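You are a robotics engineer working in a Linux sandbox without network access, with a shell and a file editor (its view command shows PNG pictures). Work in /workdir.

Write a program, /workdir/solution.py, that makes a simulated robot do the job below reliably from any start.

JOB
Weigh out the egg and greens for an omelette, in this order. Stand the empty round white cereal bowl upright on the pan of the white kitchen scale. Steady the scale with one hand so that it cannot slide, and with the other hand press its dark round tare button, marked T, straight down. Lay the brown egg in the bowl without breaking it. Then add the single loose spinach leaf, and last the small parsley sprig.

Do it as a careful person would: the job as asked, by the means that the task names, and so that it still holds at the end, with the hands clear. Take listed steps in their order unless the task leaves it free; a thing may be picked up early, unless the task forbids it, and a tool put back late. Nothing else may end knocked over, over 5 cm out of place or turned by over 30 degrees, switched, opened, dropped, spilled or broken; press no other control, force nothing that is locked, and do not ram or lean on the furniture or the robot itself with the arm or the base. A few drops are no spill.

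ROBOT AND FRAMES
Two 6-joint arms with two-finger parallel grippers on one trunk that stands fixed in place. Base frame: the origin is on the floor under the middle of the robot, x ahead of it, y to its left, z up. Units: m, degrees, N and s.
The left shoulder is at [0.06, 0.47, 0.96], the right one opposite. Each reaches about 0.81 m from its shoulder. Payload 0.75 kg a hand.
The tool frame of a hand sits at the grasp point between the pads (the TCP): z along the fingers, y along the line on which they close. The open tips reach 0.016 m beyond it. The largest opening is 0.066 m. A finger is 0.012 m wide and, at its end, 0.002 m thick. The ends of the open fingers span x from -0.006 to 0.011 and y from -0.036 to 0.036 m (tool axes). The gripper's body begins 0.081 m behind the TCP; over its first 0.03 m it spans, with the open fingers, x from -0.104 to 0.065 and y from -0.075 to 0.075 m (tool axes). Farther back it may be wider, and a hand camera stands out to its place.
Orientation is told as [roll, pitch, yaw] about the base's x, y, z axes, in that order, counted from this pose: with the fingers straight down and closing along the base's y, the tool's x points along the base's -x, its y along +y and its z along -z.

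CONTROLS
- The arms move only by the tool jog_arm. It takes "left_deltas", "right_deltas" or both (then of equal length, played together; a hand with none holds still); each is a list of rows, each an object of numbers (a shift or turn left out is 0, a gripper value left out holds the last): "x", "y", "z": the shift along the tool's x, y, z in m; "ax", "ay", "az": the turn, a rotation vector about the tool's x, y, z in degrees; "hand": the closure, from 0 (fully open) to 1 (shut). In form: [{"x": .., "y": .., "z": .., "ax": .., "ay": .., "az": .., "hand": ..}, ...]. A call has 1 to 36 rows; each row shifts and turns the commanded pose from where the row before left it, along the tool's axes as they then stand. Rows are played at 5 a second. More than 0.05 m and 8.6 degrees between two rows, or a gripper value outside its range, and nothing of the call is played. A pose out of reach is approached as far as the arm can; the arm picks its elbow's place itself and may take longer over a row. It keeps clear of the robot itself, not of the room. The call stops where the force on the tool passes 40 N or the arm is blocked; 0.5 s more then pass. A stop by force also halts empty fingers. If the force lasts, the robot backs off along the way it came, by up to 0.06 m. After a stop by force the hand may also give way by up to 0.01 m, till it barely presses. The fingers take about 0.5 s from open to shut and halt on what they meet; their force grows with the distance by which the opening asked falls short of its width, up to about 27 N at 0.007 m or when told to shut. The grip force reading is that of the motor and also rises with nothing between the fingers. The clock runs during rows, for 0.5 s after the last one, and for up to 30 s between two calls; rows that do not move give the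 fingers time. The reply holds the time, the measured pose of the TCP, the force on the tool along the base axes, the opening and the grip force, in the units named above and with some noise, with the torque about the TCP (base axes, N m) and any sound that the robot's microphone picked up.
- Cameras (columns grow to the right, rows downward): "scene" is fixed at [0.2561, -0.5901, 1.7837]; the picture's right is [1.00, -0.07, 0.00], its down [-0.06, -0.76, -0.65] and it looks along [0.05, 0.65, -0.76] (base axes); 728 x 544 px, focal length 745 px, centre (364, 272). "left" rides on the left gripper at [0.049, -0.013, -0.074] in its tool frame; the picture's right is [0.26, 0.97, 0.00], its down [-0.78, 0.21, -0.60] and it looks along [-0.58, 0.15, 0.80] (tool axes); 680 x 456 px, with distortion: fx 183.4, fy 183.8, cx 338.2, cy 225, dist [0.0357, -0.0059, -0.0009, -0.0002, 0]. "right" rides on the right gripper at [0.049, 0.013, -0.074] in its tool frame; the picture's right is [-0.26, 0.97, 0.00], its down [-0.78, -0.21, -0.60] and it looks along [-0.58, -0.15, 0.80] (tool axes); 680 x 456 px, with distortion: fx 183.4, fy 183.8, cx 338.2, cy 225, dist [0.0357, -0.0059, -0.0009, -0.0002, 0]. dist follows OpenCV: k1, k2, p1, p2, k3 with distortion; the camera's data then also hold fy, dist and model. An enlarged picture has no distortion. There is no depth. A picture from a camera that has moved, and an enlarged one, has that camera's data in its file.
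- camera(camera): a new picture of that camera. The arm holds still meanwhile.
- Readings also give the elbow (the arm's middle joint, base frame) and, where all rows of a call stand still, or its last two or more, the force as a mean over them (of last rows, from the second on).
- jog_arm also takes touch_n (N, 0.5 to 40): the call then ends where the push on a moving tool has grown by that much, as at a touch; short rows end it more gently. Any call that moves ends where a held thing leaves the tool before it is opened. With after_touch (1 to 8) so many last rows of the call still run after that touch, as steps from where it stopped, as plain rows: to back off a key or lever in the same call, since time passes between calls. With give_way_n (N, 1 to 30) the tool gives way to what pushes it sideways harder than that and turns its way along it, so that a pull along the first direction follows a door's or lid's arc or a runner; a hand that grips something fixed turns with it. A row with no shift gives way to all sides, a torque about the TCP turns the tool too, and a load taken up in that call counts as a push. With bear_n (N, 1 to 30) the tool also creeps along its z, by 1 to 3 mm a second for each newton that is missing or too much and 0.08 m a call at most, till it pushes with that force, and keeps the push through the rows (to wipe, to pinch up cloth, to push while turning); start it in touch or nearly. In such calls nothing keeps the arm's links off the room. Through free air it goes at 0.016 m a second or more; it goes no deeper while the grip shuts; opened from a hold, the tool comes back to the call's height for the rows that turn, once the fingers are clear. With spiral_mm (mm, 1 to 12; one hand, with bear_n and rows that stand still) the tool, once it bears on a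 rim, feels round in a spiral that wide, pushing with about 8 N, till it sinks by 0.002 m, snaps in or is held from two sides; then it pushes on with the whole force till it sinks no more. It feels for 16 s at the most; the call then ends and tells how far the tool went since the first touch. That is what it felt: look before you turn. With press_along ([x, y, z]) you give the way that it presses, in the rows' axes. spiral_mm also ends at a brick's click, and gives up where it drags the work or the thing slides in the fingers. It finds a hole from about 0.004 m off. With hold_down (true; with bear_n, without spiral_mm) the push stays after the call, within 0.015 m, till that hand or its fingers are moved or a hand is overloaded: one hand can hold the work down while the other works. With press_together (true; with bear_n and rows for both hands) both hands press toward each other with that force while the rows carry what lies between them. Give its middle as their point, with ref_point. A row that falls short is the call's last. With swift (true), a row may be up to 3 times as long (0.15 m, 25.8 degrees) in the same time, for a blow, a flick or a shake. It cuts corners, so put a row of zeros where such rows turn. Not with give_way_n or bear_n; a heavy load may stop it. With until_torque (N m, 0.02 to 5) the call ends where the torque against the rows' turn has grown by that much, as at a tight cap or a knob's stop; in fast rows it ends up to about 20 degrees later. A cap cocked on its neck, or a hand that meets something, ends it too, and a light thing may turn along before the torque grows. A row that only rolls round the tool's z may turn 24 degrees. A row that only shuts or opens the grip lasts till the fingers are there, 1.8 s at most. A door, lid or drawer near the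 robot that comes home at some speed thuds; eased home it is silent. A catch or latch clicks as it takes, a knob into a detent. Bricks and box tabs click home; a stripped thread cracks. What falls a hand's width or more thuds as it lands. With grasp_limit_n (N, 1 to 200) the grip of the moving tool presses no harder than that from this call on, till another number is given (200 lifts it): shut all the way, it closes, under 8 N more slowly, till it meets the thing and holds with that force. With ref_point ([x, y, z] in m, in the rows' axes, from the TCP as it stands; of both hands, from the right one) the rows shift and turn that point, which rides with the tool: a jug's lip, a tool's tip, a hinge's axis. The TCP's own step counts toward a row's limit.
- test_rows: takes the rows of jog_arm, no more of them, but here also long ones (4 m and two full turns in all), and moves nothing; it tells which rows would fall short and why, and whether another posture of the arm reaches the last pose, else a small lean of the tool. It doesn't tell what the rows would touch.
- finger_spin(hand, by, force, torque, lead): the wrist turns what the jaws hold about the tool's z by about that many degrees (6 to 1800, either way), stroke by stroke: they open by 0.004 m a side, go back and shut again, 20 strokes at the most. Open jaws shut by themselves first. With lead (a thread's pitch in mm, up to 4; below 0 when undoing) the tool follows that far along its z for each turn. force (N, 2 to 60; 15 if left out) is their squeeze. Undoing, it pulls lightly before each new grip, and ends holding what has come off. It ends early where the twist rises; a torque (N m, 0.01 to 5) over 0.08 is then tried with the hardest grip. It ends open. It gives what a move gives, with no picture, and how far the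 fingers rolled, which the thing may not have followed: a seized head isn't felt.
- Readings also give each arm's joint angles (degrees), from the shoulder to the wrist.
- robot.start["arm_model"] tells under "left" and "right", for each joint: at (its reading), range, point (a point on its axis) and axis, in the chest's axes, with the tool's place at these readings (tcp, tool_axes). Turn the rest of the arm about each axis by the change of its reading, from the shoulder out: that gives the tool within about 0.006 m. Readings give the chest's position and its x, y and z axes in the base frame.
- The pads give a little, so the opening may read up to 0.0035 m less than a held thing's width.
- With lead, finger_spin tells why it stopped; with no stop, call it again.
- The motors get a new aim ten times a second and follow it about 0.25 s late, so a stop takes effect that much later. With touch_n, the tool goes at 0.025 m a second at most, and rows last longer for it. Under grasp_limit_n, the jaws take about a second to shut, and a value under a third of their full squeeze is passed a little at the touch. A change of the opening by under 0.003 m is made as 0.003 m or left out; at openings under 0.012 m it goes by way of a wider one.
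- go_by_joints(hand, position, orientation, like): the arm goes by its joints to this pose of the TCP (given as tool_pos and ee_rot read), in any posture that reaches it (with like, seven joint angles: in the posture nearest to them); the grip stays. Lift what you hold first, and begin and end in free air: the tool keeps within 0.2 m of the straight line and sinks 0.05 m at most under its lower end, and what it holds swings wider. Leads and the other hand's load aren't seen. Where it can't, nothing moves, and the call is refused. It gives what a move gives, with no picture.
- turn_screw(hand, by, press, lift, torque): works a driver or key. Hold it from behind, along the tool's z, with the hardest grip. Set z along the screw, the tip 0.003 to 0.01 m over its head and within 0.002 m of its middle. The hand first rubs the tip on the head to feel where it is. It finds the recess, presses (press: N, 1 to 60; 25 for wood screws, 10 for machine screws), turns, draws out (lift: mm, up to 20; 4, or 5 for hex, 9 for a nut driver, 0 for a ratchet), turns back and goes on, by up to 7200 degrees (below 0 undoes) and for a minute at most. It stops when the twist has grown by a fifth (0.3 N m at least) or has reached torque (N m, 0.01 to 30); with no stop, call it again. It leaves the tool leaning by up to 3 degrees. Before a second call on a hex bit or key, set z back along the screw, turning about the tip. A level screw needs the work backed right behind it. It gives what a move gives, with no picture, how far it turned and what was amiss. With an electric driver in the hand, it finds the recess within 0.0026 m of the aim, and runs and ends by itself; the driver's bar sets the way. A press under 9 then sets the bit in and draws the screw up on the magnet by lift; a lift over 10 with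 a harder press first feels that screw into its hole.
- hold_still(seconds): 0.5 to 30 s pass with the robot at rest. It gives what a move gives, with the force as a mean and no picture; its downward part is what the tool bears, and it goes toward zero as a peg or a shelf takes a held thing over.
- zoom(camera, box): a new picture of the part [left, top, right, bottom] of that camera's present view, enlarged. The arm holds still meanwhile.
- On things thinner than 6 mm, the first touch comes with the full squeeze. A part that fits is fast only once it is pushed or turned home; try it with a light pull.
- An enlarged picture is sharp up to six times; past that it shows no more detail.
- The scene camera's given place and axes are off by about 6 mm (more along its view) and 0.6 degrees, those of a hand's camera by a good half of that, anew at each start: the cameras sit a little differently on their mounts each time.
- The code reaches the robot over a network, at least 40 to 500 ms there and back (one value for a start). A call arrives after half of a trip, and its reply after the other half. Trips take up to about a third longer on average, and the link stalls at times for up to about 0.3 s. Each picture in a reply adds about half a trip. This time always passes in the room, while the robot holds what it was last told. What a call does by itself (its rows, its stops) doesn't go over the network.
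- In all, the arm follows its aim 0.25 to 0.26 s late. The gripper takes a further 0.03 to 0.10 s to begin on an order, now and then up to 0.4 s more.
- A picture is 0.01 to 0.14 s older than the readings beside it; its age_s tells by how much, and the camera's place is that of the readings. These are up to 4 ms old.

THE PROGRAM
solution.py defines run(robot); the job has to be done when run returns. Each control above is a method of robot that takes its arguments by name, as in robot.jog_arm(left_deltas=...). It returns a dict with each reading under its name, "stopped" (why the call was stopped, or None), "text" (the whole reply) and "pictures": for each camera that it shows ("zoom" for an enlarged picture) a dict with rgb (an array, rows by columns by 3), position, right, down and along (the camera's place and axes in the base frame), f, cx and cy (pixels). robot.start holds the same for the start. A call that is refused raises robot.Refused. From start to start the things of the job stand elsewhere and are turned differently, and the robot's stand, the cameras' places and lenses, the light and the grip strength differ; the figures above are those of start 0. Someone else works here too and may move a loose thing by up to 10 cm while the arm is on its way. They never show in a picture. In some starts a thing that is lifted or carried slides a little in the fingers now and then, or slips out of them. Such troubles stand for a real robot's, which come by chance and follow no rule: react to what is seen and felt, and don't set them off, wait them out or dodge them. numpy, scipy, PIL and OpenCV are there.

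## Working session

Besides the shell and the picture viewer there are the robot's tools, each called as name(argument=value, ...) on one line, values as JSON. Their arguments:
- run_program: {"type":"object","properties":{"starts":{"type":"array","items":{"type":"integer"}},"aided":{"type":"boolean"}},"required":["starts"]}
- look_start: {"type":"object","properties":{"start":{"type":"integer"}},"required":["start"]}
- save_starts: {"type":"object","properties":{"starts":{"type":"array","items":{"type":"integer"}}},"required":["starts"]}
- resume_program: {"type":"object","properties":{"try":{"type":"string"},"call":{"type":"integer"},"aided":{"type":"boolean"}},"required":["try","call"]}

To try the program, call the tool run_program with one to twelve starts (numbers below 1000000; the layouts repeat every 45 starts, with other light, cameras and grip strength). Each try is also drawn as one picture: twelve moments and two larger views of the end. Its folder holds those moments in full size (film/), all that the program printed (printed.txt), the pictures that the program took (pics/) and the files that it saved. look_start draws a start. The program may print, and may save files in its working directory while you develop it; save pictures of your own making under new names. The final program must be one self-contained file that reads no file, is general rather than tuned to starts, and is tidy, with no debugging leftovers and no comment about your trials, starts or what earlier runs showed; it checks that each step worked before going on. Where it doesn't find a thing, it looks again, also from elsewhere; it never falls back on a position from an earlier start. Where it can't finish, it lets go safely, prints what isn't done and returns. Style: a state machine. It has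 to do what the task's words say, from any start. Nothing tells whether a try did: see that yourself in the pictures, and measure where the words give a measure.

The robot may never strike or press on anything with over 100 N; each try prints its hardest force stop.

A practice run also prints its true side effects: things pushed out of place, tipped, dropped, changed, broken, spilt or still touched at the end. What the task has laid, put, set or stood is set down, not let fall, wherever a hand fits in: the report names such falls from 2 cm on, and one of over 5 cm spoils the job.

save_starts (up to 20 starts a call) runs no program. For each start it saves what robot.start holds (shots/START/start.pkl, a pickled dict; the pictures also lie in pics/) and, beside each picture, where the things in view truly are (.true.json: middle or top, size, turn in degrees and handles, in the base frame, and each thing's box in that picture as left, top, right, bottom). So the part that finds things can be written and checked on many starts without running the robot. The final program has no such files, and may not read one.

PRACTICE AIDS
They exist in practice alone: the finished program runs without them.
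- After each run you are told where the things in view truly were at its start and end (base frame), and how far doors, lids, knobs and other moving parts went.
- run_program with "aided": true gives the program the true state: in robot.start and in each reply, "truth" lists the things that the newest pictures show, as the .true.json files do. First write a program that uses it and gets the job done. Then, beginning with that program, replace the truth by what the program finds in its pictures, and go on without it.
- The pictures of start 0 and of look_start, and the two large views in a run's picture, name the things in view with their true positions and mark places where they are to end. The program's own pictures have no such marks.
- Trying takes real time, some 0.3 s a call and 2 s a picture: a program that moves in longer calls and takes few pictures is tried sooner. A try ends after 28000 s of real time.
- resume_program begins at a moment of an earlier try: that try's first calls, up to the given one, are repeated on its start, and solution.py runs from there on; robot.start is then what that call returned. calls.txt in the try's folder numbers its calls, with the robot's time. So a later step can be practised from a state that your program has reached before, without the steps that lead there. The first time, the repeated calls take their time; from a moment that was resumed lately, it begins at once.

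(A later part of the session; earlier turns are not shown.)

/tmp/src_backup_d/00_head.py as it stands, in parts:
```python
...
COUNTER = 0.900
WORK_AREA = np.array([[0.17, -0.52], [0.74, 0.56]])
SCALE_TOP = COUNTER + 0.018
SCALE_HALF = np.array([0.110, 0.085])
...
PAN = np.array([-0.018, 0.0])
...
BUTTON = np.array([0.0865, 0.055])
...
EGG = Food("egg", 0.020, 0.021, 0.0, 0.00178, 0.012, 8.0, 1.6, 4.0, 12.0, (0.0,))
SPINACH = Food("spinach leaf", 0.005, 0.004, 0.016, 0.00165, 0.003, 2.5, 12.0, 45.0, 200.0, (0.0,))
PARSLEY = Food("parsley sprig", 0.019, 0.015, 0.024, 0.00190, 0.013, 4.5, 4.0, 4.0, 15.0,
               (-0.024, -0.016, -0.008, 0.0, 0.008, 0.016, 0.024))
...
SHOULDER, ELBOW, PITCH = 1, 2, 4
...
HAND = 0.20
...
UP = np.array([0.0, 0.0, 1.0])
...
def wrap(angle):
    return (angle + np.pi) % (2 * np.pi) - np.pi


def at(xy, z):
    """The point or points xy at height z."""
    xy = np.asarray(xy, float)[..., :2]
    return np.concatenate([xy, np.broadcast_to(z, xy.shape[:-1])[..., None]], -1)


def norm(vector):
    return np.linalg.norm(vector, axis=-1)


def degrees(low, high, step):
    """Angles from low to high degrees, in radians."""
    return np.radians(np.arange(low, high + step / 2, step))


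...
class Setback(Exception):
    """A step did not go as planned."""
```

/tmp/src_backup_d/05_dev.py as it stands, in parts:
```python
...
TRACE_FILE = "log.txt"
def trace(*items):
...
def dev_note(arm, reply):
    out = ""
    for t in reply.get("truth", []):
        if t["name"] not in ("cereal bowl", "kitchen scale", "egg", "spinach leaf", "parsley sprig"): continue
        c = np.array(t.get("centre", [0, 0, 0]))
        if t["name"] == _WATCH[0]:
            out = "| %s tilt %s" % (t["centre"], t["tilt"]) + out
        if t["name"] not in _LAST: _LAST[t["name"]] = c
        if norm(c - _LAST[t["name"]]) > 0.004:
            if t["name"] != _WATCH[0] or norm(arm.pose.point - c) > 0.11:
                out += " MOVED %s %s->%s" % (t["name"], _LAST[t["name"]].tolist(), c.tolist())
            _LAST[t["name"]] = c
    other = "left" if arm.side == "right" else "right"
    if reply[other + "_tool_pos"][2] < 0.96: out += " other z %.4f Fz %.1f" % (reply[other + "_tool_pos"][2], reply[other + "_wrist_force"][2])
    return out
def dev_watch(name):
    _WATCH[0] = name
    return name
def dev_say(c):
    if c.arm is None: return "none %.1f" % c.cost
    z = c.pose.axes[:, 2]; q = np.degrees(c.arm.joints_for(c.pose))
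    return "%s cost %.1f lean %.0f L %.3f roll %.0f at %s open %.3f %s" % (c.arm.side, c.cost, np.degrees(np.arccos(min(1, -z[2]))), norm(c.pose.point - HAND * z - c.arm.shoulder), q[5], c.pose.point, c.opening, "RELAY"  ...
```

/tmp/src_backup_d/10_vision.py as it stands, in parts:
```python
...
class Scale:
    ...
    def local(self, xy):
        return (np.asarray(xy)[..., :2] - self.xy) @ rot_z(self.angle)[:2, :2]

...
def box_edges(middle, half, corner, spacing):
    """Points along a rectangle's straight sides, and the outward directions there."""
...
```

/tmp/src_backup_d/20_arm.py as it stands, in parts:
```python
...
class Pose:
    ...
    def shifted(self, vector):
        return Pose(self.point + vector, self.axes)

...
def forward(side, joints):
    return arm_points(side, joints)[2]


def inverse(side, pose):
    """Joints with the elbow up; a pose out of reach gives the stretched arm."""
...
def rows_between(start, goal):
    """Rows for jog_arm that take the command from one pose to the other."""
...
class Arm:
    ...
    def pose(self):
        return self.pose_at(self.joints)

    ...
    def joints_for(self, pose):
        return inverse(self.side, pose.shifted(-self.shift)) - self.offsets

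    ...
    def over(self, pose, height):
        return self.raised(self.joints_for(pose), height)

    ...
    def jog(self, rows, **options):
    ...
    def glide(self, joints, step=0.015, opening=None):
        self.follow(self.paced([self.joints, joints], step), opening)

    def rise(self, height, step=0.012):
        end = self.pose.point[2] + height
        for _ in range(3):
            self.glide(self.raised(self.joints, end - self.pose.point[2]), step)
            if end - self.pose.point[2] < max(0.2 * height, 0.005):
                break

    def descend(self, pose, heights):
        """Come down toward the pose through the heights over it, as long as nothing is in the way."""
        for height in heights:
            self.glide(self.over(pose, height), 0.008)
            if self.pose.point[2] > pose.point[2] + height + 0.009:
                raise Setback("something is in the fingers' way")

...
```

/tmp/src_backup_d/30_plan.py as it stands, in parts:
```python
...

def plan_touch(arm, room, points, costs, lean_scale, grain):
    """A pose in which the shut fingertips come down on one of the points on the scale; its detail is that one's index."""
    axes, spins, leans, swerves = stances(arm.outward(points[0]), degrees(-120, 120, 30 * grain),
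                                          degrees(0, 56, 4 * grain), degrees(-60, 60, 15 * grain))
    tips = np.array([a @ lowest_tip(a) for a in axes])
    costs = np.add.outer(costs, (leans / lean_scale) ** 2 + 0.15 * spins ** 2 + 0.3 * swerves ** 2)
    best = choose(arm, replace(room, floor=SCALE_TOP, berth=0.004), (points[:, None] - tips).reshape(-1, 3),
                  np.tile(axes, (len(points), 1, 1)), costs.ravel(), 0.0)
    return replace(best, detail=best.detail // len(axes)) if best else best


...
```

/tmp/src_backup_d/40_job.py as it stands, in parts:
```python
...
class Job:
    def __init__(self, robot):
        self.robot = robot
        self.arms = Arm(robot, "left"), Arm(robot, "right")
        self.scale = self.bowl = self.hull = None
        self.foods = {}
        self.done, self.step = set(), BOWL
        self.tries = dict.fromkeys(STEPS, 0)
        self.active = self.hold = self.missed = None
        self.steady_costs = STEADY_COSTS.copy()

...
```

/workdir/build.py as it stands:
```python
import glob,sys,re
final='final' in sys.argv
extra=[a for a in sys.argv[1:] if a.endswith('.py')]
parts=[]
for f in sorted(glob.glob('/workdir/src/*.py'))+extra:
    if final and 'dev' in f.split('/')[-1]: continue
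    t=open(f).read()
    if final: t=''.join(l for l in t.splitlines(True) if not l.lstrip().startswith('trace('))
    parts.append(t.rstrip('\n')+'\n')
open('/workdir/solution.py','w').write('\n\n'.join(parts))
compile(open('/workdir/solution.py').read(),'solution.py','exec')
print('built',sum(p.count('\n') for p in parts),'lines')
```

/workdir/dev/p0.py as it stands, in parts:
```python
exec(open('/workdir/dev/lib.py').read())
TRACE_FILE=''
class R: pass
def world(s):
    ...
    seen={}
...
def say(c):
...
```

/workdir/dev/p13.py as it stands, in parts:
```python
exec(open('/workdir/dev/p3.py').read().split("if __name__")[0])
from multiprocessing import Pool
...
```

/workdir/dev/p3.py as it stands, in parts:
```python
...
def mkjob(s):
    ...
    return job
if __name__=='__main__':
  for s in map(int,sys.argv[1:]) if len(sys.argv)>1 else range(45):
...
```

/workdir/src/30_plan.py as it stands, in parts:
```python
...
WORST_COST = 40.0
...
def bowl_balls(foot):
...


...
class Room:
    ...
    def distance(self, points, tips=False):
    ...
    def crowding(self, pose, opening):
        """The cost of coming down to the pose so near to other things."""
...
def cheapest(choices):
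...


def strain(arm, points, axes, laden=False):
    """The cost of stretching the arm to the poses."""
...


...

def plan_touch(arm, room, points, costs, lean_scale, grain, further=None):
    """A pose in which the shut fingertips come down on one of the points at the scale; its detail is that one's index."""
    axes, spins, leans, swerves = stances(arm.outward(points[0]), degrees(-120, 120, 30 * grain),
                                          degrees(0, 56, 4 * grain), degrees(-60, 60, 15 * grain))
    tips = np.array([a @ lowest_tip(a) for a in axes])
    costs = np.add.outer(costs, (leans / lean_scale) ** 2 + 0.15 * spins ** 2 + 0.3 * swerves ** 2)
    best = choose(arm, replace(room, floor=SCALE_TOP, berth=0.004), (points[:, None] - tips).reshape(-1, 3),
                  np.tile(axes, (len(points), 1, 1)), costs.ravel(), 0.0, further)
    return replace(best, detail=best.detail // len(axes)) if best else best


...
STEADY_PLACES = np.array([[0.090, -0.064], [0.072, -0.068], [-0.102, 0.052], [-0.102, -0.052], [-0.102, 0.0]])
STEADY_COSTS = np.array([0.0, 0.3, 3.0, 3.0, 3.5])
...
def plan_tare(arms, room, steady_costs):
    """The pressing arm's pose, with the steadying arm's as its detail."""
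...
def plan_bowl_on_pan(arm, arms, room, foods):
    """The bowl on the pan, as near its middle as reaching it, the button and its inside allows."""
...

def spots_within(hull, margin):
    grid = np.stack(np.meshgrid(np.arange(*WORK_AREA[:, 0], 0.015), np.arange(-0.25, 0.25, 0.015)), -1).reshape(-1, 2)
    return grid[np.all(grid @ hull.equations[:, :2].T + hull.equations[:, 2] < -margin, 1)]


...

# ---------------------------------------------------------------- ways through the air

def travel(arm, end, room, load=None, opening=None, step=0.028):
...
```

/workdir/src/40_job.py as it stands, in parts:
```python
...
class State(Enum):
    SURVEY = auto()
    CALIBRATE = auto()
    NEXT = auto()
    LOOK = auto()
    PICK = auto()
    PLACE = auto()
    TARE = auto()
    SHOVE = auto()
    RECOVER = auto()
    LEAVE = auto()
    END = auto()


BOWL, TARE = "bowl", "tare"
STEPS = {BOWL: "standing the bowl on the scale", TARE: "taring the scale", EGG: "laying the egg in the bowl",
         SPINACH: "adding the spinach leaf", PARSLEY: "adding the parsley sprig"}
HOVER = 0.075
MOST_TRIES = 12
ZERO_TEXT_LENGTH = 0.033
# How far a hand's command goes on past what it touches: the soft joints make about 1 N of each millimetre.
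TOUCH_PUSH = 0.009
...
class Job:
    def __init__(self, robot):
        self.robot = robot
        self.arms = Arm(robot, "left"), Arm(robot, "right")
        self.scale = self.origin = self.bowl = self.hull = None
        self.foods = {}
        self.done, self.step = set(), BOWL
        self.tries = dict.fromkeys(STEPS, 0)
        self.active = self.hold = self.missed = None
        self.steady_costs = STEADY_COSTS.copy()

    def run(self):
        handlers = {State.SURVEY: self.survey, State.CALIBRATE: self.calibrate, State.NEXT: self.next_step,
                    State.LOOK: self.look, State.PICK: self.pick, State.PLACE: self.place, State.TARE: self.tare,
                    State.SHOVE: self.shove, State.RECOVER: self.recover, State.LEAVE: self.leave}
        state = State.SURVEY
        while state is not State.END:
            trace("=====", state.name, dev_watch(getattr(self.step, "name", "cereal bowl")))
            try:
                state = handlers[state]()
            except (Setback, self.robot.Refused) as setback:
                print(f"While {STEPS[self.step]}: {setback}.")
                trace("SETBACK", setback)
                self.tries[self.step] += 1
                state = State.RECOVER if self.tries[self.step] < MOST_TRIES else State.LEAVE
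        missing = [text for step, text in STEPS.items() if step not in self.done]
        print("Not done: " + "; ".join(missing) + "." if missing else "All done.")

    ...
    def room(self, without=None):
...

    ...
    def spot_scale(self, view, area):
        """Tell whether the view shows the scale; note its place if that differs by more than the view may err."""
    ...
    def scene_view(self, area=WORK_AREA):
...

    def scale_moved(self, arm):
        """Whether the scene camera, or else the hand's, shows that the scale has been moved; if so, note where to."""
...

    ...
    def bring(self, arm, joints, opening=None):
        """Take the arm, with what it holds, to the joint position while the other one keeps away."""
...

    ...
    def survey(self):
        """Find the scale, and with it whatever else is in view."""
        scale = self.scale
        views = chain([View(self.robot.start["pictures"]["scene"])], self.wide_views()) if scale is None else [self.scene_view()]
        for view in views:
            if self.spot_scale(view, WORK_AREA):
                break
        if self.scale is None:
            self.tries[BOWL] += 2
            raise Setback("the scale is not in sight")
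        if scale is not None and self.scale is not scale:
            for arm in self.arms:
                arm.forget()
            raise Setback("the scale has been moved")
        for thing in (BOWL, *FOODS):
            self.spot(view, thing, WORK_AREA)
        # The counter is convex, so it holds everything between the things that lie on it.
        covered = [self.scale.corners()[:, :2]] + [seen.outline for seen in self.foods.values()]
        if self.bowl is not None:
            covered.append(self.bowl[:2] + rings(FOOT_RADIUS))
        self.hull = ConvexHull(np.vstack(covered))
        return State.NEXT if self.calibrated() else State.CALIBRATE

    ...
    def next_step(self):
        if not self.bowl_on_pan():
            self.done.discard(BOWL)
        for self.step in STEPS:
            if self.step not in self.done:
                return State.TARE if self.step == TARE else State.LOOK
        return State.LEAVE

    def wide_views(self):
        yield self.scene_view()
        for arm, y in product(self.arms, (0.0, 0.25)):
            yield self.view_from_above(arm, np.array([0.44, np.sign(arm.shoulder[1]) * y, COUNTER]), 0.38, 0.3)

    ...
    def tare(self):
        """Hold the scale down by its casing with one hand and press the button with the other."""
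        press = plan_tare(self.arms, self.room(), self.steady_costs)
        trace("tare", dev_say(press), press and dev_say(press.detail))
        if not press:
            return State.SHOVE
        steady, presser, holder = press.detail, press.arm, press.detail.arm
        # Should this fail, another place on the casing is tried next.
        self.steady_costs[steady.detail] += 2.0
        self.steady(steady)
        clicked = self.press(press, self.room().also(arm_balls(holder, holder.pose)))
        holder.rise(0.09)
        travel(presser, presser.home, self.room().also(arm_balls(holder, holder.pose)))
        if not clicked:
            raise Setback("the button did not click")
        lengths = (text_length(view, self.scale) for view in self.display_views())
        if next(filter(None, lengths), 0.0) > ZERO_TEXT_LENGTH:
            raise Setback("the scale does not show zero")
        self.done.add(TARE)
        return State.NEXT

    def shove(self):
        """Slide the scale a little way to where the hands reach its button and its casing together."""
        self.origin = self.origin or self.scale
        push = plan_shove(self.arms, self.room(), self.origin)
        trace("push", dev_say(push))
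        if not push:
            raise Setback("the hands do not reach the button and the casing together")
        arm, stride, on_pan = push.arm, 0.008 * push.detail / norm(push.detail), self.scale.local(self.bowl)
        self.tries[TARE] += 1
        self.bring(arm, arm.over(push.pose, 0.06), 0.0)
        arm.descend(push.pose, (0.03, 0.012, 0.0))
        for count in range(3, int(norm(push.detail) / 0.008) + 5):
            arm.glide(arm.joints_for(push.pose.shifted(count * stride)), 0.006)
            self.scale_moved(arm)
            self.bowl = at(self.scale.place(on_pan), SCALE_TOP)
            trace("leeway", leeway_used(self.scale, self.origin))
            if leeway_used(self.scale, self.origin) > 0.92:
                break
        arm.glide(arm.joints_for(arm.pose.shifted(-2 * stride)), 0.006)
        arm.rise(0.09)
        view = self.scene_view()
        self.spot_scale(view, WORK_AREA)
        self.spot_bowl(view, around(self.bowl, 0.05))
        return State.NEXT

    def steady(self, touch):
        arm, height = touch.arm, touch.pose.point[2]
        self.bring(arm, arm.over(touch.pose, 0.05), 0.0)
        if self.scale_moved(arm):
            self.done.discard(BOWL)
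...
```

```bash
cd /workdir; cat > dev/p14.py <<'EOF'
exec(open('/workdir/dev/p3.py').read().split("if __name__")[0])
from multiprocessing import Pool
job=mkjob(31)
job.scale=Scale(np.array([0.5947,-0.1298]),0.051)
job.bowl=at(job.scale.place(PAN+[-.01,-.005]),SCALE_TOP)
def shoved(room,place,outward,d,c):
    s=room.scale; curl=(place[1]*outward[0]-place[0]*outward[1])/c**2
    for _ in range(round(d/.001)): s=Scale(s.place(-.001*outward),s.angle+.001*curl)
    return replace(room,scale=s,bowl=at(s.place(room.scale.local(room.bowl)),SCALE_TOP),floor=SCALE_TOP)
def push(room,after,place,outward):
    start=at(room.scale.place(place+.016*outward),COUNTER+.005); way=at(after.scale.place(place),start[2])-start
    out=[]
    for arm in job.arms:
        def ending(_,pose): return strain(arm,pose.point+way,pose.axes)+after.crowding(pose.shifted(way),0.0)
        out.append(plan_touch(arm,room,start[None],np.zeros(1),np.radians(35),2,ending))
    return cheapest(out)
def one(a):
    place,outward,d=a; room=job.room()
    after=shoved(room,place,outward,d,.12)
    p=push(room,after,place,outward)
    if not p: return None
    t=plan_tare(job.arms,after,STEADY_COSTS)
    opp=place-2*outward*(place@outward)
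    b=push(after,room,opp,-outward)
    hit=np.any(np.all(np.abs(after.scale.local(room.balls))<SCALE_HALF+.015,1))
    return '%s d %.2f turn %3.0f push %s tare %s | %s back %s %s'%(place,d,np.degrees(after.scale.angle-.051),say(p),say(t),say(t.detail) if t else '',say(b),'HIT' if hit else '')
c=[(p,o,d) for p,o in zip(*box_edges(np.zeros(2),SCALE_HALF,.026,.055)) for d in (.05,.07,.09,.11)]
with Pool(2) as P:
    for r in P.imap(one,c):
        if r: print(r,flush=True)
EOF
OMP_NUM_THREADS=1 OPENBLAS_NUM_THREADS=1 python3 dev/p14.py
```

```text
[-0.11 -0.06] d 0.05 turn  12 push R 0.6 24° .437 tare    -----       |  back    -----       
[-0.11 -0.06] d 0.07 turn  16 push R 0.6 24° .452 tare    -----       |  back    -----       
[-0.11 -0.06] d 0.09 turn  21 push R 0.6 24° .452 tare    -----       |  back    -----       
[-0.11 -0.06] d 0.11 turn  26 push R 0.7 24° .437 tare    -----       |  back    -----       
[-0.11  0.  ] d 0.05 turn   0 push R 2.6 40° .410 tare    -----       |  back    -----       
[-0.11  0.  ] d 0.07 turn   0 push R 2.6 40° .410 tare    -----       |  back    -----       
[-0.11  0.  ] d 0.09 turn   0 push R 2.6 40° .410 tare    -----       |  back    -----       
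[-0.11  0.  ] d 0.11 turn   0 push R 2.6 40° .410 tare    -----       |  back    -----       
[-0.11  0.06] d 0.05 turn -12 push R 1.1 32° .495 tare    -----       |  back    -----       
[-0.11  0.06] d 0.07 turn -16 push R 1.6 40° .471 tare    -----       |  back    -----       
[-0.11  0.06] d 0.09 turn -21 push R 1.9 40° .464 tare    -----       |  back    -----       
[-0.11  0.06] d 0.11 turn -26 push R 2.9 48° .450 tare    -----       |  back    -----       
[-0.08 -0.09] d 0.05 turn -17 push R 0.6 24° .454 tare    -----       |  back    -----       
[-0.08 -0.09] d 0.07 turn -23 push R 0.6 24° .457 tare    -----       |  back    -----       
[-0.08 -0.09] d 0.09 turn -30 push R 0.5 24° .457 tare    -----       |  back    -----       
[-0.08 -0.09] d 0.11 turn -37 push R 0.5 24° .457 tare    -----       |  back    -----       
[-0.03 -0.09] d 0.05 turn  -6 push R 3.1 48° .450 tare    -----       |  back    -----       
[-0.03 -0.09] d 0.07 turn  -8 push R 3.0 40° .471 tare    -----       |  back    -----       
[-0.03 -0.09] d 0.09 turn -10 push R 3.0 40° .471 tare    -----       |  back    -----       
[-0.03 -0.09] d 0.11 turn -12 push R 3.0 40° .471 tare    -----       |  back    -----       
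[ 0.03 -0.09] d 0.05 turn   6 push R 3.3 48° .557 tare    -----       |  back    -----       
[ 0.03 -0.09] d 0.07 turn   8 push R 3.9 48° .557 tare L21.0 56° .594 | R 4.2 32° .562 back    -----       
[ 0.03 -0.09] d 0.09 turn  10 push R 4.8 48° .557 tare L17.2 52° .585 | R 4.3 32° .569 back    -----       
[ 0.03 -0.09] d 0.11 turn  12 push R 6.0 48° .557 tare L14.6 48° .578 | R 4.7 32° .575 back    -----       
[-0.08  0.09] d 0.05 turn  17 push R 1.6 24° .569 tare    -----       |  back    -----       
[-0.08  0.09] d 0.07 turn  23 push R 1.5 24° .569 tare    -----       |  back    -----       
[-0.08  0.09] d 0.09 turn  30 push R 1.4 24° .569 tare    -----       |  back    -----       
[-0.08  0.09] d 0.11 turn  37 push R 1.2 24° .569 tare    -----       |  back    -----       
```

```bash
cd /workdir; cat > dev/drag.py <<'EOF'
def _shove(self):
    dev_watch("kitchen scale")
    arm = self.arms[1]
    places = at(self.scale.place(STEADY_PLACES[:2]), SCALE_TOP)
    touch = plan_touch(arm, self.room(), places, STEADY_COSTS[:2], np.radians(35), 2)
    trace("touch", dev_say(touch))
    self.steady(touch)
    start = arm.pose
    way = np.array([-0.05, 0.05, 0.0])
    push = arm.push
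    command = forward(arm.side, arm.joints + arm.lead)
    for k in list(range(1, 9)) + list(range(7, -2, -1)):
        goal = forward(arm.side, arm.joints_for(start.shifted(way * k / 8 - push * UP)) + arm.drag * np.eye(6)[SHOULDER])
        arm.jog(rows_between(command, goal) + [{}])
        command = goal
        self.robot.camera(camera="scene") if k == 8 else None
    arm.lead = inverse(arm.side, command) - arm.joints
    arm.rise(0.09)
    self.scene_view()
    return State.LEAVE
Job.shove = _shove
_note = dev_note
def dev_note(arm, reply):
    return _note(arm, reply) + " F %s" % reply[arm.side + "_wrist_force"] + "".join(" yaw %s" % t.get("yaw") for t in reply.get("truth", []) if t["name"] == "kitchen scale")
EOF
python3 build.py dev/drag.py
```

```text
built 2022 lines
```

run_program(starts=[31], aided=true)

```text
start 31: the program ran to its end; ended at 155 s after 104 calls; force stops 0; side effects: none; picture: runs/036_start31/film.png
truly, at the start (base frame, m): cereal bowl middle [0.512, 0.19, 0.934], turned -84.0 degrees; kitchen scale pan top [0.576, -0.121, 0.918], turned 93.0 degrees; kitchen scale middle [0.594, -0.12, 0.909], turned 93.0 degrees; kitchen scale tare button middle [0.677, -0.06, 0.919], slid to -0.0 (shut 0.0, open 0.002); egg middle [0.382, -0.253, 0.919], turned -66.0 degrees; spinach leaf middle [0.512, -0.369, 0.904], turned 134.0 degrees; parsley sprig middle [0.375, -0.017, 0.921], turned 148.0 degrees
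truly, at the end (base frame, m): cereal bowl middle [0.553, -0.101, 0.952], turned -119.0 degrees; kitchen scale middle [0.593, -0.119, 0.909], turned 93.0 degrees; kitchen scale tare button middle [0.676, -0.06, 0.919], slid to -0.0 (shut 0.0, open 0.002); egg middle [0.382, -0.253, 0.919], turned -66.0 degrees; spinach leaf middle [0.512, -0.369, 0.904], turned 134.0 degrees; parsley sprig middle [0.375, -0.017, 0.921], turned 148.0 degrees; china garlic spoon middle [0.685, 0.545, 0.916], turned -59.0 degrees
truly, parts that move: kitchen scale tare button slides from 0 (shut) to 2 (open) mm: -0 at the start, -0 to -0 on the way, -0 at the end; top right island drawer slides from 0 (shut) to 475 (open) mm: 0 at the start, 0 to 0 on the way, 0 at the end; dial turns from 0 (shut) to 355 (open) degrees: 0 at the start, 0 to 0 on the way, 0 at the end; second right island drawer slides from 0 (shut) to 475 (open) mm: 0 at the start, 0 to 0 on the way, 0 at the end
Not done: taring the scale; laying the egg in the bowl; adding the spinach leaf; adding the parsley sprig.
```

```bash
cd /workdir; python3 build.py; sed -n '/^touch/,$p' runs/036_start31/log.txt | grep -v "miss" | cut -c1-260 | head -50
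```

```text
built 1998 lines
touch right cost 4.7 lean 40 L 0.584 roll -104 at [ 0.6783 -0.1908  0.934 ] open 0.000 0
  jog right 116.8000 23 [ 0.6796 -0.1919  0.982 ] L 0.592 F 24 -1.4000 o 0.0000   | [0.594, -0.12, 0.909] tilt 0 F [-22.4, -8.3, -1.4] yaw 93.0
  look scene v018
scale (Scale(xy=array([ 0.5945, -0.1296]), angle=np.float64(0.0495558630576386)), np.float32(0.7380952))
  jog right 118.6000 4 [ 0.6798 -0.1907  0.9608] L 0.590 F 9 6.0000 o 0.0000   | [0.594, -0.12, 0.909] tilt 0 F [7.1, 1.9, 6.0] yaw 93.0
  jog right 120.0000 4 [ 0.6759 -0.1901  0.9408] L 0.590 F 37 -3.5000 o 0.0000   | [0.594, -0.12, 0.909] tilt 0 F [-34.5, -12.0, -3.5] yaw 93.0
  jog right 120.8000 1 [ 0.6768 -0.1898  0.9418] L 0.590 F 7 5.1000 o 0.0000   | [0.594, -0.12, 0.909] tilt 0 F [4.7, 2.0, 5.1] yaw 93.0
  jog right 121.6000 1 [ 0.6767 -0.1896  0.9369] L 0.590 F 18 0.9000 o 0.0000   | [0.594, -0.12, 0.909] tilt 0 F [-17.2, -6.5, 0.9] yaw 93.0
  jog right 122.4000 1 [ 0.6768 -0.1896  0.9368] L 0.590 F 9 4.9000 o 0.0000   | [0.594, -0.12, 0.909] tilt 0 F [-6.9, -3.1, 4.9] yaw 93.0
  jog right 123.2000 1 [ 0.6771 -0.1894  0.9367] L 0.590 F 28 1.4000 o 0.0000   | [0.594, -0.12, 0.909] tilt 0 F [-25.9, -9.8, 1.4] yaw 93.0
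  jog right 123.9000 1 [ 0.6772 -0.1894  0.9366] L 0.590 F 12 8.0000 o 0.0000   | [0.594, -0.12, 0.909] tilt 0 F [-8.1, -3.8, 8.0] yaw 93.0
  jog right 124.7000 1 [ 0.6772 -0.1893  0.9366] L 0.590 F 14 11.9000 o 0.0000   | [0.594, -0.12, 0.909] tilt 0 F [7.2, 0.3, 11.9] yaw 93.0
  jog right 125.6000 1 [ 0.678  -0.189   0.9367] L 0.591 F 26 6.8000 o 0.0000   | [0.594, -0.12, 0.909] tilt 0 F [-24.1, -8.0, 6.8] yaw 93.0
  jog right 126.4000 1 [ 0.6784 -0.1888  0.9366] L 0.591 F 26 17.6000 o 0.0000   | [0.594, -0.12, 0.909] tilt 0 F [18.4, 4.5, 17.6] yaw 93.0
  jog right 127.2000 1 [ 0.6785 -0.1887  0.9364] L 0.591 F 30 8.6000 o 0.0000   | [0.594, -0.12, 0.909] tilt 0 F [-27.4, -9.8, 8.6] yaw 93.0
  jog right 127.9000 1 [ 0.6787 -0.1887  0.9362] L 0.591 F 17 16.8000 o 0.0000   | [0.594, -0.12, 0.909] tilt 0 F [3.6, -0.8, 16.8] yaw 93.0
steady [0.304  2.0185 2.2255]
  jog right 128.9000 2 [ 0.6795 -0.188   0.9361] L 0.585 F 28 18.2000 o 0.0000   | [0.594, -0.12, 0.909] tilt 0 F [20.5, 2.5, 18.2] yaw 93.0
  jog right 129.9000 2 [ 0.6791 -0.188   0.9361] L 0.581 F 34 14.8000 o 0.0000   | [0.594, -0.12, 0.909] tilt 0 F [29.8, 4.6, 14.8] yaw 93.0
  jog right 130.8000 2 [ 0.6761 -0.1861  0.9361] L 0.578 F 35 13.6000 o 0.0000   | [0.594, -0.12, 0.909] tilt 0 F [31.6, 4.7, 13.6] yaw 93.0
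  jog right 131.8000 2 [ 0.6714 -0.183   0.9358] L 0.575 F 34 14.4000 o 0.0000   | [0.594, -0.12, 0.909] tilt 0 F [30.9, 1.8, 14.4] yaw 93.0
  jog right 132.8000 2 [ 0.6663 -0.1779  0.9358] L 0.572 F 33 15.3000 o 0.0000   | [0.594, -0.12, 0.909] tilt 0 F [28.7, 1.4, 15.3] yaw 93.0
  jog right 133.8000 2 [ 0.6614 -0.1732  0.9358] L 0.569 F 30 14.9000 o 0.0000   | [0.593, -0.12, 0.909] tilt 0 MOVED cereal bowl [0.569, -0.123, 0.955]->[0.565, -0.116, 0.952] F [26.4, -0.3, 14.9] yaw 93.0
  jog right 134.7000 2 [ 0.6547 -0.1665  0.9357] L 0.565 F 31 15.7000 o 0.0000   | [0.593, -0.119, 0.909] tilt 0 MOVED cereal bowl [0.565, -0.116, 0.952]->[0.559, -0.108, 0.952] F [26.7, 0.5, 15.7] yaw 93.0
  jog right 135.7000 2 [ 0.6488 -0.1603  0.9361] L 0.562 F 30 14.5000 o 0.0000   | [0.593, -0.119, 0.909] tilt 0 MOVED cereal bowl [0.559, -0.108, 0.952]->[0.554, -0.102, 0.952] F [26.7, 1.7, 14.5] yaw 93.0
  jog right 136.8000 2 [ 0.6474 -0.159   0.936 ] L 0.563 F 21 7.2000 o 0.0000   | [0.593, -0.119, 0.909] tilt 0 F [-15.3, -13.1, 7.2] yaw 93.0
  jog right 137.8000 2 [ 0.6479 -0.1583  0.9358] L 0.566 F 29 8.9000 o 0.0000   | [0.593, -0.119, 0.909] tilt 0 F [-24.1, -12.9, 8.9] yaw 93.0
  jog right 138.8000 2 [ 0.6502 -0.1566  0.9358] L 0.570 F 21 10.6000 o 0.0000   | [0.593, -0.119, 0.909] tilt 0 F [-16.1, -7.6, 10.6] yaw 93.0
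  jog right 139.7000 2 [ 0.6523 -0.1563  0.9359] L 0.573 F 30 7.0000 o 0.0000   | [0.593, -0.119, 0.909] tilt 0 F [-27.3, -10.0, 7.0] yaw 93.0
  jog right 140.7000 2 [ 0.6557 -0.157   0.9358] L 0.576 F 30 8.1000 o 0.0000   | [0.593, -0.119, 0.909] tilt 0 F [-28.4, -7.6, 8.1] yaw 93.0
  jog right 141.7000 2 [ 0.6608 -0.1595  0.9358] L 0.580 F 31 7.8000 o 0.0000   | [0.593, -0.119, 0.909] tilt 0 F [-29.4, -5.7, 7.8] yaw 93.0
  jog right 142.7000 2 [ 0.666  -0.1635  0.9362] L 0.583 F 30 6.8000 o 0.0000   | [0.593, -0.119, 0.909] tilt 0 F [-28.8, -4.7, 6.8] yaw 93.0
  jog right 143.6000 2 [ 0.6724 -0.1694  0.9363] L 0.587 F 31 7.3000 o 0.0000   | [0.593, -0.119, 0.909] tilt 0 F [-30.1, -5.3, 7.3] yaw 93.0
  jog right 144.6000 2 [ 0.6784 -0.1752  0.9362] L 0.591 F 32 6.3000 o 0.0000   | [0.593, -0.119, 0.909] tilt 0 F [-30.8, -4.9, 6.3] yaw 93.0
  jog right 147.0000 9 [ 0.6765 -0.1775  1.0195] L 0.589 F 22 -0.9000 o 0.0000   | [0.593, -0.119, 0.909] tilt 0 F [20.2, 8.5, -0.9] yaw 93.0
  jog right 153.0000 27 [ 0.3092 -0.4792  1.1558] L 0.466 F 15 9.5000 o 0.0000   | [0.593, -0.119, 0.909] tilt 0 F [12.1, 0.8, 9.5] yaw 93.0
  look scene v019
===== LEAVE cereal bowl
  jog left 154.2000 2 [0.3216 0.4665 1.1466] L 0.468 F 12 -8.4000 o 0.0419   | [0.553, -0.101, 0.952] tilt 0 F [-8.7, 1.5, -8.4] yaw 93.0
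  jog right 155.2000 2 [ 0.3141 -0.4771  1.1484] L 0.468 F 17 -12.8000 o 0.0000   | [0.553, -0.101, 0.952] tilt 0 F [-10.8, -1.2, -12.8] yaw 93.0
```

```bash
cd /workdir; grep -n "^shove" runs/035_start31/log.txt | head -2 | cut -c1-250;  grep -n "^shove" runs/035_start76/log.txt | head -2| cut -c1-250; cat > dev/p15.py <<'EOF'
exec(open('/workdir/dev/p14.py').read().split("def one")[0])
room=job.room(); arm=job.arms[1]
for with_bowl in (1,0):
  for u in (.084,.07,.055):
    for d in (.03,.044):
      for c in (.10,.14):
        place,outward=np.array([u,-.085]),np.array([0,-1.])
        after=shoved(room,place,outward,d,c)
        r0,r1=(room,after) if with_bowl else (replace(room,bowl=None),replace(after,bowl=None))
        p=push(r0,r1,place,outward)
        way=at(after.scale.place(place),0)-at(room.scale.place(place+.016*outward),0)
        L=norm(p.pose.point+way-HAND*p.pose.axes[:,2]-arm.shoulder) if p else 0
        t=plan_tare(job.arms,after,STEADY_COSTS) if with_bowl else None
        print(with_bowl,u,d,c,'turn %.0f'%np.degrees(after.scale.angle-.051),say(p),'Lend %.3f'%L,'| tare',say(t) if t else '',say(t.detail) if t else '',flush=True)
EOF
python3 dev/p15.py
```

```text
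158:shove [ 0.084 -0.085] Scale(xy=array([ 0.5871, -0.09  ]), angle=np.float64(0.2891728294675755)) left cost 22.2 lean 56 L 0.600 roll 123 at [ 0.6451 -0.0043  0.9316] open 0.000  | none 40.0
159:shove [ 0.084 -0.085] Scale(xy=array([ 0.5871, -0.09  ]), angle=np.float64(0.2891728294675755)) left cost 22.2 lean 56 L 0.600 roll 123 at [ 0.6451 -0.0043  0.9316] open 0.000  | none 40.0
160:shove [ 0.084 -0.085] Scale(xy=array([ 0.5768, -0.0764]), angle=np.float64(0.28730375875949277)) left cost 21.4 lean 56 L 0.586 roll -57 at [0.639  0.0122 0.9316] open 0.000  | none 40.0
161:shove [ 0.084 -0.085] Scale(xy=array([ 0.5768, -0.0764]), angle=np.float64(0.28730375875949277)) left cost 21.4 lean 56 L 0.586 roll -57 at [0.639  0.0122 0.9316] open 0.000  | none 40.0
1 0.084 0.03 0.1 turn 14    -----       Lend 0.000 | tare L25.1 56° .601 R 4.3 32° .524
1 0.084 0.03 0.14 turn 7    -----       Lend 0.000 | tare  
1 0.084 0.044 0.1 turn 21    -----       Lend 0.000 | tare L18.1 52° .587 R 4.5 32° .483
1 0.084 0.044 0.14 turn 11    -----       Lend 0.000 | tare  
1 0.07 0.03 0.1 turn 12 R 8.9 40° .552 Lend 0.581 | tare  
1 0.07 0.03 0.14 turn 6 R 8.1 32° .576 Lend 0.597 | tare  
1 0.07 0.044 0.1 turn 18    -----       Lend 0.000 | tare L20.0 56° .586 R 4.4 32° .525
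1 0.07 0.044 0.14 turn 9 R13.5 32° .576 Lend 0.605 | tare  
1 0.055 0.03 0.1 turn 9 R 8.4 40° .538 Lend 0.563 | tare  
1 0.055 0.03 0.14 turn 5 R 5.7 48° .525 Lend 0.541 | tare  
1 0.055 0.044 0.1 turn 14 R13.8 56° .580 Lend 0.603 | tare L22.1 56° .592 R 4.2 32° .533
1 0.055 0.044 0.14 turn 7 R 9.0 32° .562 Lend 0.588 | tare  
0 0.084 0.03 0.1 turn 14 R 4.3 48° .552 Lend 0.581 | tare  
0 0.084 0.03 0.14 turn 7 R 2.9 48° .552 Lend 0.572 | tare  
0 0.084 0.044 0.1 turn 21 R 6.9 48° .552 Lend 0.591 | tare  
0 0.084 0.044 0.14 turn 11 R 3.7 48° .552 Lend 0.579 | tare  
0 0.07 0.03 0.1 turn 12 R 2.8 48° .539 Lend 0.565 | tare  
0 0.07 0.03 0.14 turn 6 R 2.5 40° .560 Lend 0.579 | tare  
0 0.07 0.044 0.1 turn 18 R 3.8 48° .539 Lend 0.574 | tare  
0 0.07 0.044 0.14 turn 9 R 2.7 48° .539 Lend 0.564 | tare  
0 0.055 0.03 0.1 turn 9 R 1.8 40° .546 Lend 0.570 | tare  
0 0.055 0.03 0.14 turn 5 R 1.6 40° .546 Lend 0.564 | tare  
0 0.055 0.044 0.1 turn 14 R 2.6 40° .546 Lend 0.578 | tare  
0 0.055 0.044 0.14 turn 7 R 1.8 40° .546 Lend 0.570 | tare  
```

```bash
cd /workdir; cp /tmp/src_backup_d/*.py src/; python3 - <<'EOF'
p='src/30_plan.py'; s=open(p).read()
s=s.replace('''def plan_touch(arm, room, points, costs, lean_scale, grain):
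    """A pose in which the shut fingertips come down on one of the points on the scale; its detail is that one's index."""
''','''def plan_touch(arm, room, points, costs, lean_scale, grain, further=None):
    """A pose in which the shut fingertips come down on one of the points at the scale; its detail is that one's index."""
''')
s=s.replace("np.tile(axes, (len(points), 1, 1)), costs.ravel(), 0.0)","np.tile(axes, (len(points), 1, 1)), costs.ravel(), 0.0, further)")
s=s.replace('''def spots_within(''','''def taring_cost(arms, room, foods):
    """What it will cost to tare the scale once the bowl stands on it."""
    bowl = cheapest(plan_bowl_on_pan(arm, arms, room, foods) for arm in arms)
    tare = bowl and plan_tare(arms, replace(room, bowl=bowl.detail), STEADY_COSTS)
    return min(tare.cost, WORST_COST)


def spots_within(''')
s=s.replace('''# ---------------------------------------------------------------- ways through the air
''','''# ---------------------------------------------------------------- bringing the button within reach

# How far the scale may be shifted and turned from where it stood.
SCALE_LEEWAY = np.array([0.042, np.radians(25)])
# How far from the scale's middle the counter's friction acts on it.
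SCALE_FOOTING = 0.12


def leeway_used(scale, origin):
    return np.max([norm(scale.xy - origin.xy), abs(wrap(scale.angle - origin.angle))] / SCALE_LEEWAY)


@dataclass
class Shove:
    """A push on the scale's side."""
    before: Scale
    after: Scale
    start: np.ndarray   # where the fingertips come down
    way: np.ndarray     # how they move from there


def shoves(arms, room, scale, origin):
    """The pushes near enough to an arm that keep the scale within its leeway and off the other things."""
    things = np.vstack([room.balls, bowl_balls(room.bowl)])
    for place, outward in zip(*box_edges(np.zeros(2), SCALE_HALF, 0.028, 0.055)):
        start = at(scale.place(place + 0.016 * outward), COUNTER + 0.005)
        curl, after = (place[1] * outward[0] - place[0] * outward[1]) / SCALE_FOOTING ** 2, scale
        while min(arm.distance(after.place(place)) for arm in arms) < 0.72:
            after = Scale(after.place(-0.005 * outward), after.angle + 0.005 * curl)
            if leeway_used(after, origin) > 1 or np.any(np.all(np.abs(after.local(things)) < SCALE_HALF + 0.015, 1)):
                break
            yield Shove(scale, after, start, at(after.place(place), start[2]) - start)


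def plan_push(arm, room, shove):
    def ending(_, pose):
        after = replace(room, scale=shove.after, floor=SCALE_TOP)
        return strain(arm, pose.point + shove.way, pose.axes) + after.crowding(pose.shifted(shove.way), 0.0)

    push = plan_touch(arm, replace(room, scale=shove.before), shove.start[None], np.zeros(1), np.radians(35), 2, ending)
    return replace(push, detail=shove)


def plan_shove(arms, room, foods, origin):
    """The first of one or two pushes that bring the button nearest to an arm; its cost is that of taring then."""
    series = [[first] for first in shoves(arms, room, room.scale, origin)]
    series += [[first, second] for first, in series for second in shoves(arms, room, first.after, origin)]
    plans = []
    for presser in arms:
        series.sort(key=lambda steps: presser.distance(steps[-1].after.place(BUTTON)) + 0.005 * len(steps))
        for steps in series[:12]:
            pushes = [cheapest(plan_push(arm, room, shove) for arm in arms) for shove in steps]
            if all(pushes):
                plans.append(replace(pushes[0], cost=taring_cost(arms, replace(room, scale=steps[-1].after), foods)))
                trace("series", presser.side, [(s.start, s.way, s.after) for s in steps], [dev_say(replace(p, detail=None)) for p in pushes], plans[-1].cost)
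                break
    return cheapest(plans)


# ---------------------------------------------------------------- ways through the air
''')
open(p,'w').write(s)
EOF
python3 build.py; cat > dev/p16.py <<'EOF'
exec(open('/workdir/dev/p3.py').read().split("if __name__")[0])
job=mkjob(31); TRACE_FILE=None
job.scale=Scale(np.array([0.594,-0.120]),0.051)
t0=time.time(); print(taring_cost(job.arms,job.room(),job.foods.values()),time.time()-t0)
o=job.scale
for k in range(3):
    t0=time.time(); p=plan_shove(job.arms,job.room(),job.foods.values(),o); print(p.cost,time.time()-t0)
    if not p: break
    job.scale=p.detail.after
EOF
python3 dev/p16.py
```

```text
built 2004 lines
40.0 3.34389066696167
series left [(array([ 0.59, -0.02,  0.91]), array([ 0.  , -0.05,  0.  ]), Scale(xy=array([ 0.6 , -0.15]), angle=np.float64(0.051))), (array([ 0.68, -0.25,  0.91]), array([0.01, 0.13, 0.  ]), Scale(xy=array([ 0.58, -0.08]), angle=np.float64(0.47808333333333347)))] ['right cost 6.9 lean 40 L 0.574 roll 0 at [ 0.59 -0.02  0.92] open 0.000 None', 'right cost 6.4 lean 48 L 0.542 roll -5 at [ 0.68 -0.26  0.92] open 0.000 None'] 15.2640
series right [(array([ 0.59, -0.02,  0.91]), array([ 0.  , -0.04,  0.  ]), Scale(xy=array([ 0.6 , -0.14]), angle=np.float64(0.051))), (array([ 0.72, -0.2 ,  0.91]), array([-0.06, -0.02,  0.  ]), Scale(xy=array([ 0.56, -0.14]), angle=np.float64(-0.08754166666666668)))] ['left cost 6.8 lean 56 L 0.551 roll 0 at [ 0.58 -0.01  0.92] open 0.000 None', 'right cost 11.2 lean 40 L 0.598 roll -0 at [ 0.72 -0.2   0.92] open 0.000 None'] 40.0000
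15.2640356427777 10.132363319396973
series left [(array([ 0.68, -0.25,  0.91]), array([0.01, 0.13, 0.  ]), Scale(xy=array([ 0.58, -0.08]), angle=np.float64(0.47808333333333347)))] ['right cost 6.4 lean 48 L 0.542 roll -5 at [ 0.68 -0.26  0.92] open 0.000 None'] 15.2640
series right [(array([ 0.52, -0.26,  0.91]), array([-0.01,  0.04,  0.  ]), Scale(xy=array([ 0.6 , -0.14]), angle=np.float64(-0.03441666666666668))), (array([ 0.72, -0.2 ,  0.91]), array([-0.07, -0.01,  0.  ]), Scale(xy=array([ 0.56, -0.14]), angle=np.float64(-0.19275000000000006)))] ['right cost 0.0 lean 0 L 0.532 roll -0 at [ 0.52 -0.26  0.92] open 0.000 None', 'right cost 9.5 lean 40 L 0.591 roll 0 at [ 0.72 -0.2   0.92] open 0.000 None'] 40.0000
15.2640356427777 10.008847713470459
series left [(array([ 0.47, -0.14,  0.91]), array([0.02, 0.01, 0.  ]), Scale(xy=array([ 0.58, -0.08]), angle=np.float64(0.47808333333333347)))] ['right cost 0.1 lean 8 L 0.525 roll 0 at [ 0.47 -0.14  0.92] open 0.000 None'] 15.6564
series right [(array([0.53, 0.01, 0.91]), array([ 0.04, -0.09,  0.  ]), Scale(xy=array([ 0.61, -0.15]), angle=np.float64(0.47808333333333347)))] ['right cost 3.3 lean 32 L 0.578 roll 0 at [0.53 0.01 0.92] open 0.000 None'] 40.0000
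15.65643814118879 6.744061470031738
```

```bash
cd /workdir; python3 - <<'EOF'
p='src/30_plan.py'; s=open(p).read()
s=s.replace("    things = np.vstack([room.balls, bowl_balls(room.bowl)])\n","    things = room.balls if room.bowl is None else np.vstack([room.balls, bowl_balls(room.bowl)])\n")
s=s.replace("series.sort(key=lambda steps: presser.distance(steps[-1].after.place(BUTTON)) + 0.005 * len(steps))",
"series.sort(key=lambda steps: presser.distance(steps[-1].after.place(BUTTON))\n                    + sum(0.005 + 0.05 * norm(shove.way) for shove in steps))")
open(p,'w').write(s)
p='src/40_job.py'; s=open(p).read()
s=s.replace("""    NEXT = auto()
    LOOK""","""    NEXT = auto()
    SHOVE = auto()
    LOOK""")
s=s.replace('''BOWL, TARE = "bowl", "tare"
STEPS = {BOWL: "standing the bowl on the scale", TARE: "taring the scale", EGG: "laying the egg in the bowl",
         SPINACH: "adding the spinach leaf", PARSLEY: "adding the parsley sprig"}
''','''READY, BOWL, TARE = "ready", "bowl", "tare"
STEPS = {READY: "getting the scale within reach", BOWL: "standing the bowl on the scale", TARE: "taring the scale",
         EGG: "laying the egg in the bowl", SPINACH: "adding the spinach leaf", PARSLEY: "adding the parsley sprig"}
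''')
s=s.replace("ZERO_TEXT_LENGTH = 0.033\n","BEARABLE_TARE_COST = 21.0\nZERO_TEXT_LENGTH = 0.033\n")
s=s.replace("""                    State.LOOK: self.look, State.PICK: self.pick, State.PLACE: self.place, State.TARE: self.tare,
                    State.RECOVER: self.recover, State.LEAVE: self.leave}""","""                    State.SHOVE: self.shove, State.LOOK: self.look, State.PICK: self.pick, State.PLACE: self.place,
                    State.TARE: self.tare, State.RECOVER: self.recover, State.LEAVE: self.leave}""")
s=s.replace("self.scale = self.bowl = self.hull = None","self.scale = self.origin = self.bowl = self.hull = None")
s=s.replace("self.done, self.step = set(), BOWL","self.done, self.step = set(), READY")
s=s.replace("""            self.tries[BOWL] += 2
            raise Setback("the scale is not in sight")""","""            self.tries[self.step] += 2
            raise Setback("the scale is not in sight")""")
s=s.replace("return State.TARE if self.step == TARE else State.LOOK","return {READY: State.SHOVE, TARE: State.TARE}.get(self.step, State.LOOK)")
s=s.replace('''    def wide_views(self):''','''    def shove(self):
        """If the hands could hardly tare the scale where it stands, slide it a little way."""
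        self.origin = self.origin or self.scale
        cost = taring_cost(self.arms, self.room(), self.foods.values())
        push = cost > BEARABLE_TARE_COST and plan_shove(self.arms, self.room(), self.foods.values(), self.origin)
        trace("taring cost", cost, leeway_used(self.scale, self.origin), dev_watch("kitchen scale"))
        if not push or push.cost > cost - 2 or self.tries[READY] > MOST_TRIES / 2:
            self.done.add(READY)
            return State.NEXT
        arm, shove = push.arm, push.detail
        self.tries[READY] += 1
        self.bring(arm, arm.over(push.pose, 0.06), 0.0)
        if self.scale_moved(arm):
            raise Setback("the scale has been moved")
        arm.descend(push.pose, (0.03, 0.012, 0.0))
        stride = 0.006 * shove.way / norm(shove.way)
        for count in range(3, int(norm(shove.way) / 0.006) + 4):
            arm.glide(arm.joints_for(push.pose.shifted(count * stride)), 0.006)
            self.scale_moved(arm)
            left = norm(shove.after.xy - shove.before.xy) - norm(self.scale.xy - shove.before.xy)
            trace("leeway", leeway_used(self.scale, self.origin), left)
            if left < 0.002 or leeway_used(self.scale, self.origin) > max(leeway_used(shove.before, self.origin), 1):
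                break
        arm.glide(arm.joints_for(arm.pose.shifted(-2 * stride)), 0.006)
        arm.rise(0.09)
        self.spot_scale(self.scene_view(), WORK_AREA)
        return State.SHOVE

    def wide_views(self):''')
s=s.replace("""        if not press:
            raise Setback("the hands do not reach""","""        if not press:
            self.tries[TARE] += 3
            raise Setback("the hands do not reach""")
open(p,'w').write(s)
p='src/05_dev.py'; s=open(p).read()
s=s.replace('''out = "| %s tilt %s" % (t["centre"], t["tilt"]) + out''','''out = "| %s tilt %s" % (t["centre"], t["tilt"]) + (" yaw %s" % t["yaw"] if t["name"] == "kitchen scale" else "") + out''')
open(p,'w').write(s)
EOF
python3 build.py; python3 dev/p16.py | cut -c1-420
```

```text
built 2036 lines
40.0 3.227113962173462
series left [(array([ 0.59, -0.02,  0.91]), array([ 0.  , -0.05,  0.  ]), Scale(xy=array([ 0.6 , -0.15]), angle=np.float64(0.051))), (array([ 0.68, -0.25,  0.91]), array([0.01, 0.13, 0.  ]), Scale(xy=array([ 0.58, -0.08]), angle=np.float64(0.47808333333333347)))] ['right cost 6.9 lean 40 L 0.574 roll 0 at [ 0.59 -0.02  0.92] open 0.000 None', 'right cost 6.4 lean 48 L 0.542 roll -5 at [ 0.68 -0.26  0.92] open 0.000 N
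series right [(array([ 0.59, -0.02,  0.91]), array([ 0.  , -0.04,  0.  ]), Scale(xy=array([ 0.6 , -0.14]), angle=np.float64(0.051))), (array([ 0.72, -0.2 ,  0.91]), array([-0.06, -0.02,  0.  ]), Scale(xy=array([ 0.56, -0.14]), angle=np.float64(-0.08754166666666668)))] ['left cost 6.8 lean 56 L 0.551 roll 0 at [ 0.58 -0.01  0.92] open 0.000 None', 'right cost 11.2 lean 40 L 0.598 roll -0 at [ 0.72 -0.2   0.92] open 0.
15.2640356427777 9.948062419891357
series left [(array([ 0.68, -0.25,  0.91]), array([0.01, 0.13, 0.  ]), Scale(xy=array([ 0.58, -0.08]), angle=np.float64(0.47808333333333347)))] ['right cost 6.4 lean 48 L 0.542 roll -5 at [ 0.68 -0.26  0.92] open 0.000 None'] 15.2640
series right [(array([ 0.6 , -0.26,  0.91]), array([-0.  ,  0.03,  0.  ]), Scale(xy=array([ 0.6 , -0.14]), angle=np.float64(0.051))), (array([ 0.72, -0.2 ,  0.91]), array([-0.06, -0.02,  0.  ]), Scale(xy=array([ 0.56, -0.14]), angle=np.float64(-0.08754166666666668)))] ['right cost 0.2 lean 16 L 0.552 roll -0 at [ 0.6  -0.25  0.92] open 0.000 None', 'right cost 11.2 lean 40 L 0.598 roll -0 at [ 0.72 -0.2   0.92] open 
15.2640356427777 9.511693954467773
series left [(array([ 0.47, -0.14,  0.91]), array([0.02, 0.01, 0.  ]), Scale(xy=array([ 0.58, -0.08]), angle=np.float64(0.47808333333333347)))] ['right cost 0.1 lean 8 L 0.525 roll 0 at [ 0.47 -0.14  0.92] open 0.000 None'] 15.6564
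series right [(array([0.53, 0.01, 0.91]), array([ 0.04, -0.09,  0.  ]), Scale(xy=array([ 0.61, -0.15]), angle=np.float64(0.47808333333333347)))] ['right cost 3.3 lean 32 L 0.578 roll 0 at [0.53 0.01 0.92] open 0.000 None'] 40.0000
15.65643814118879 6.425933599472046
```

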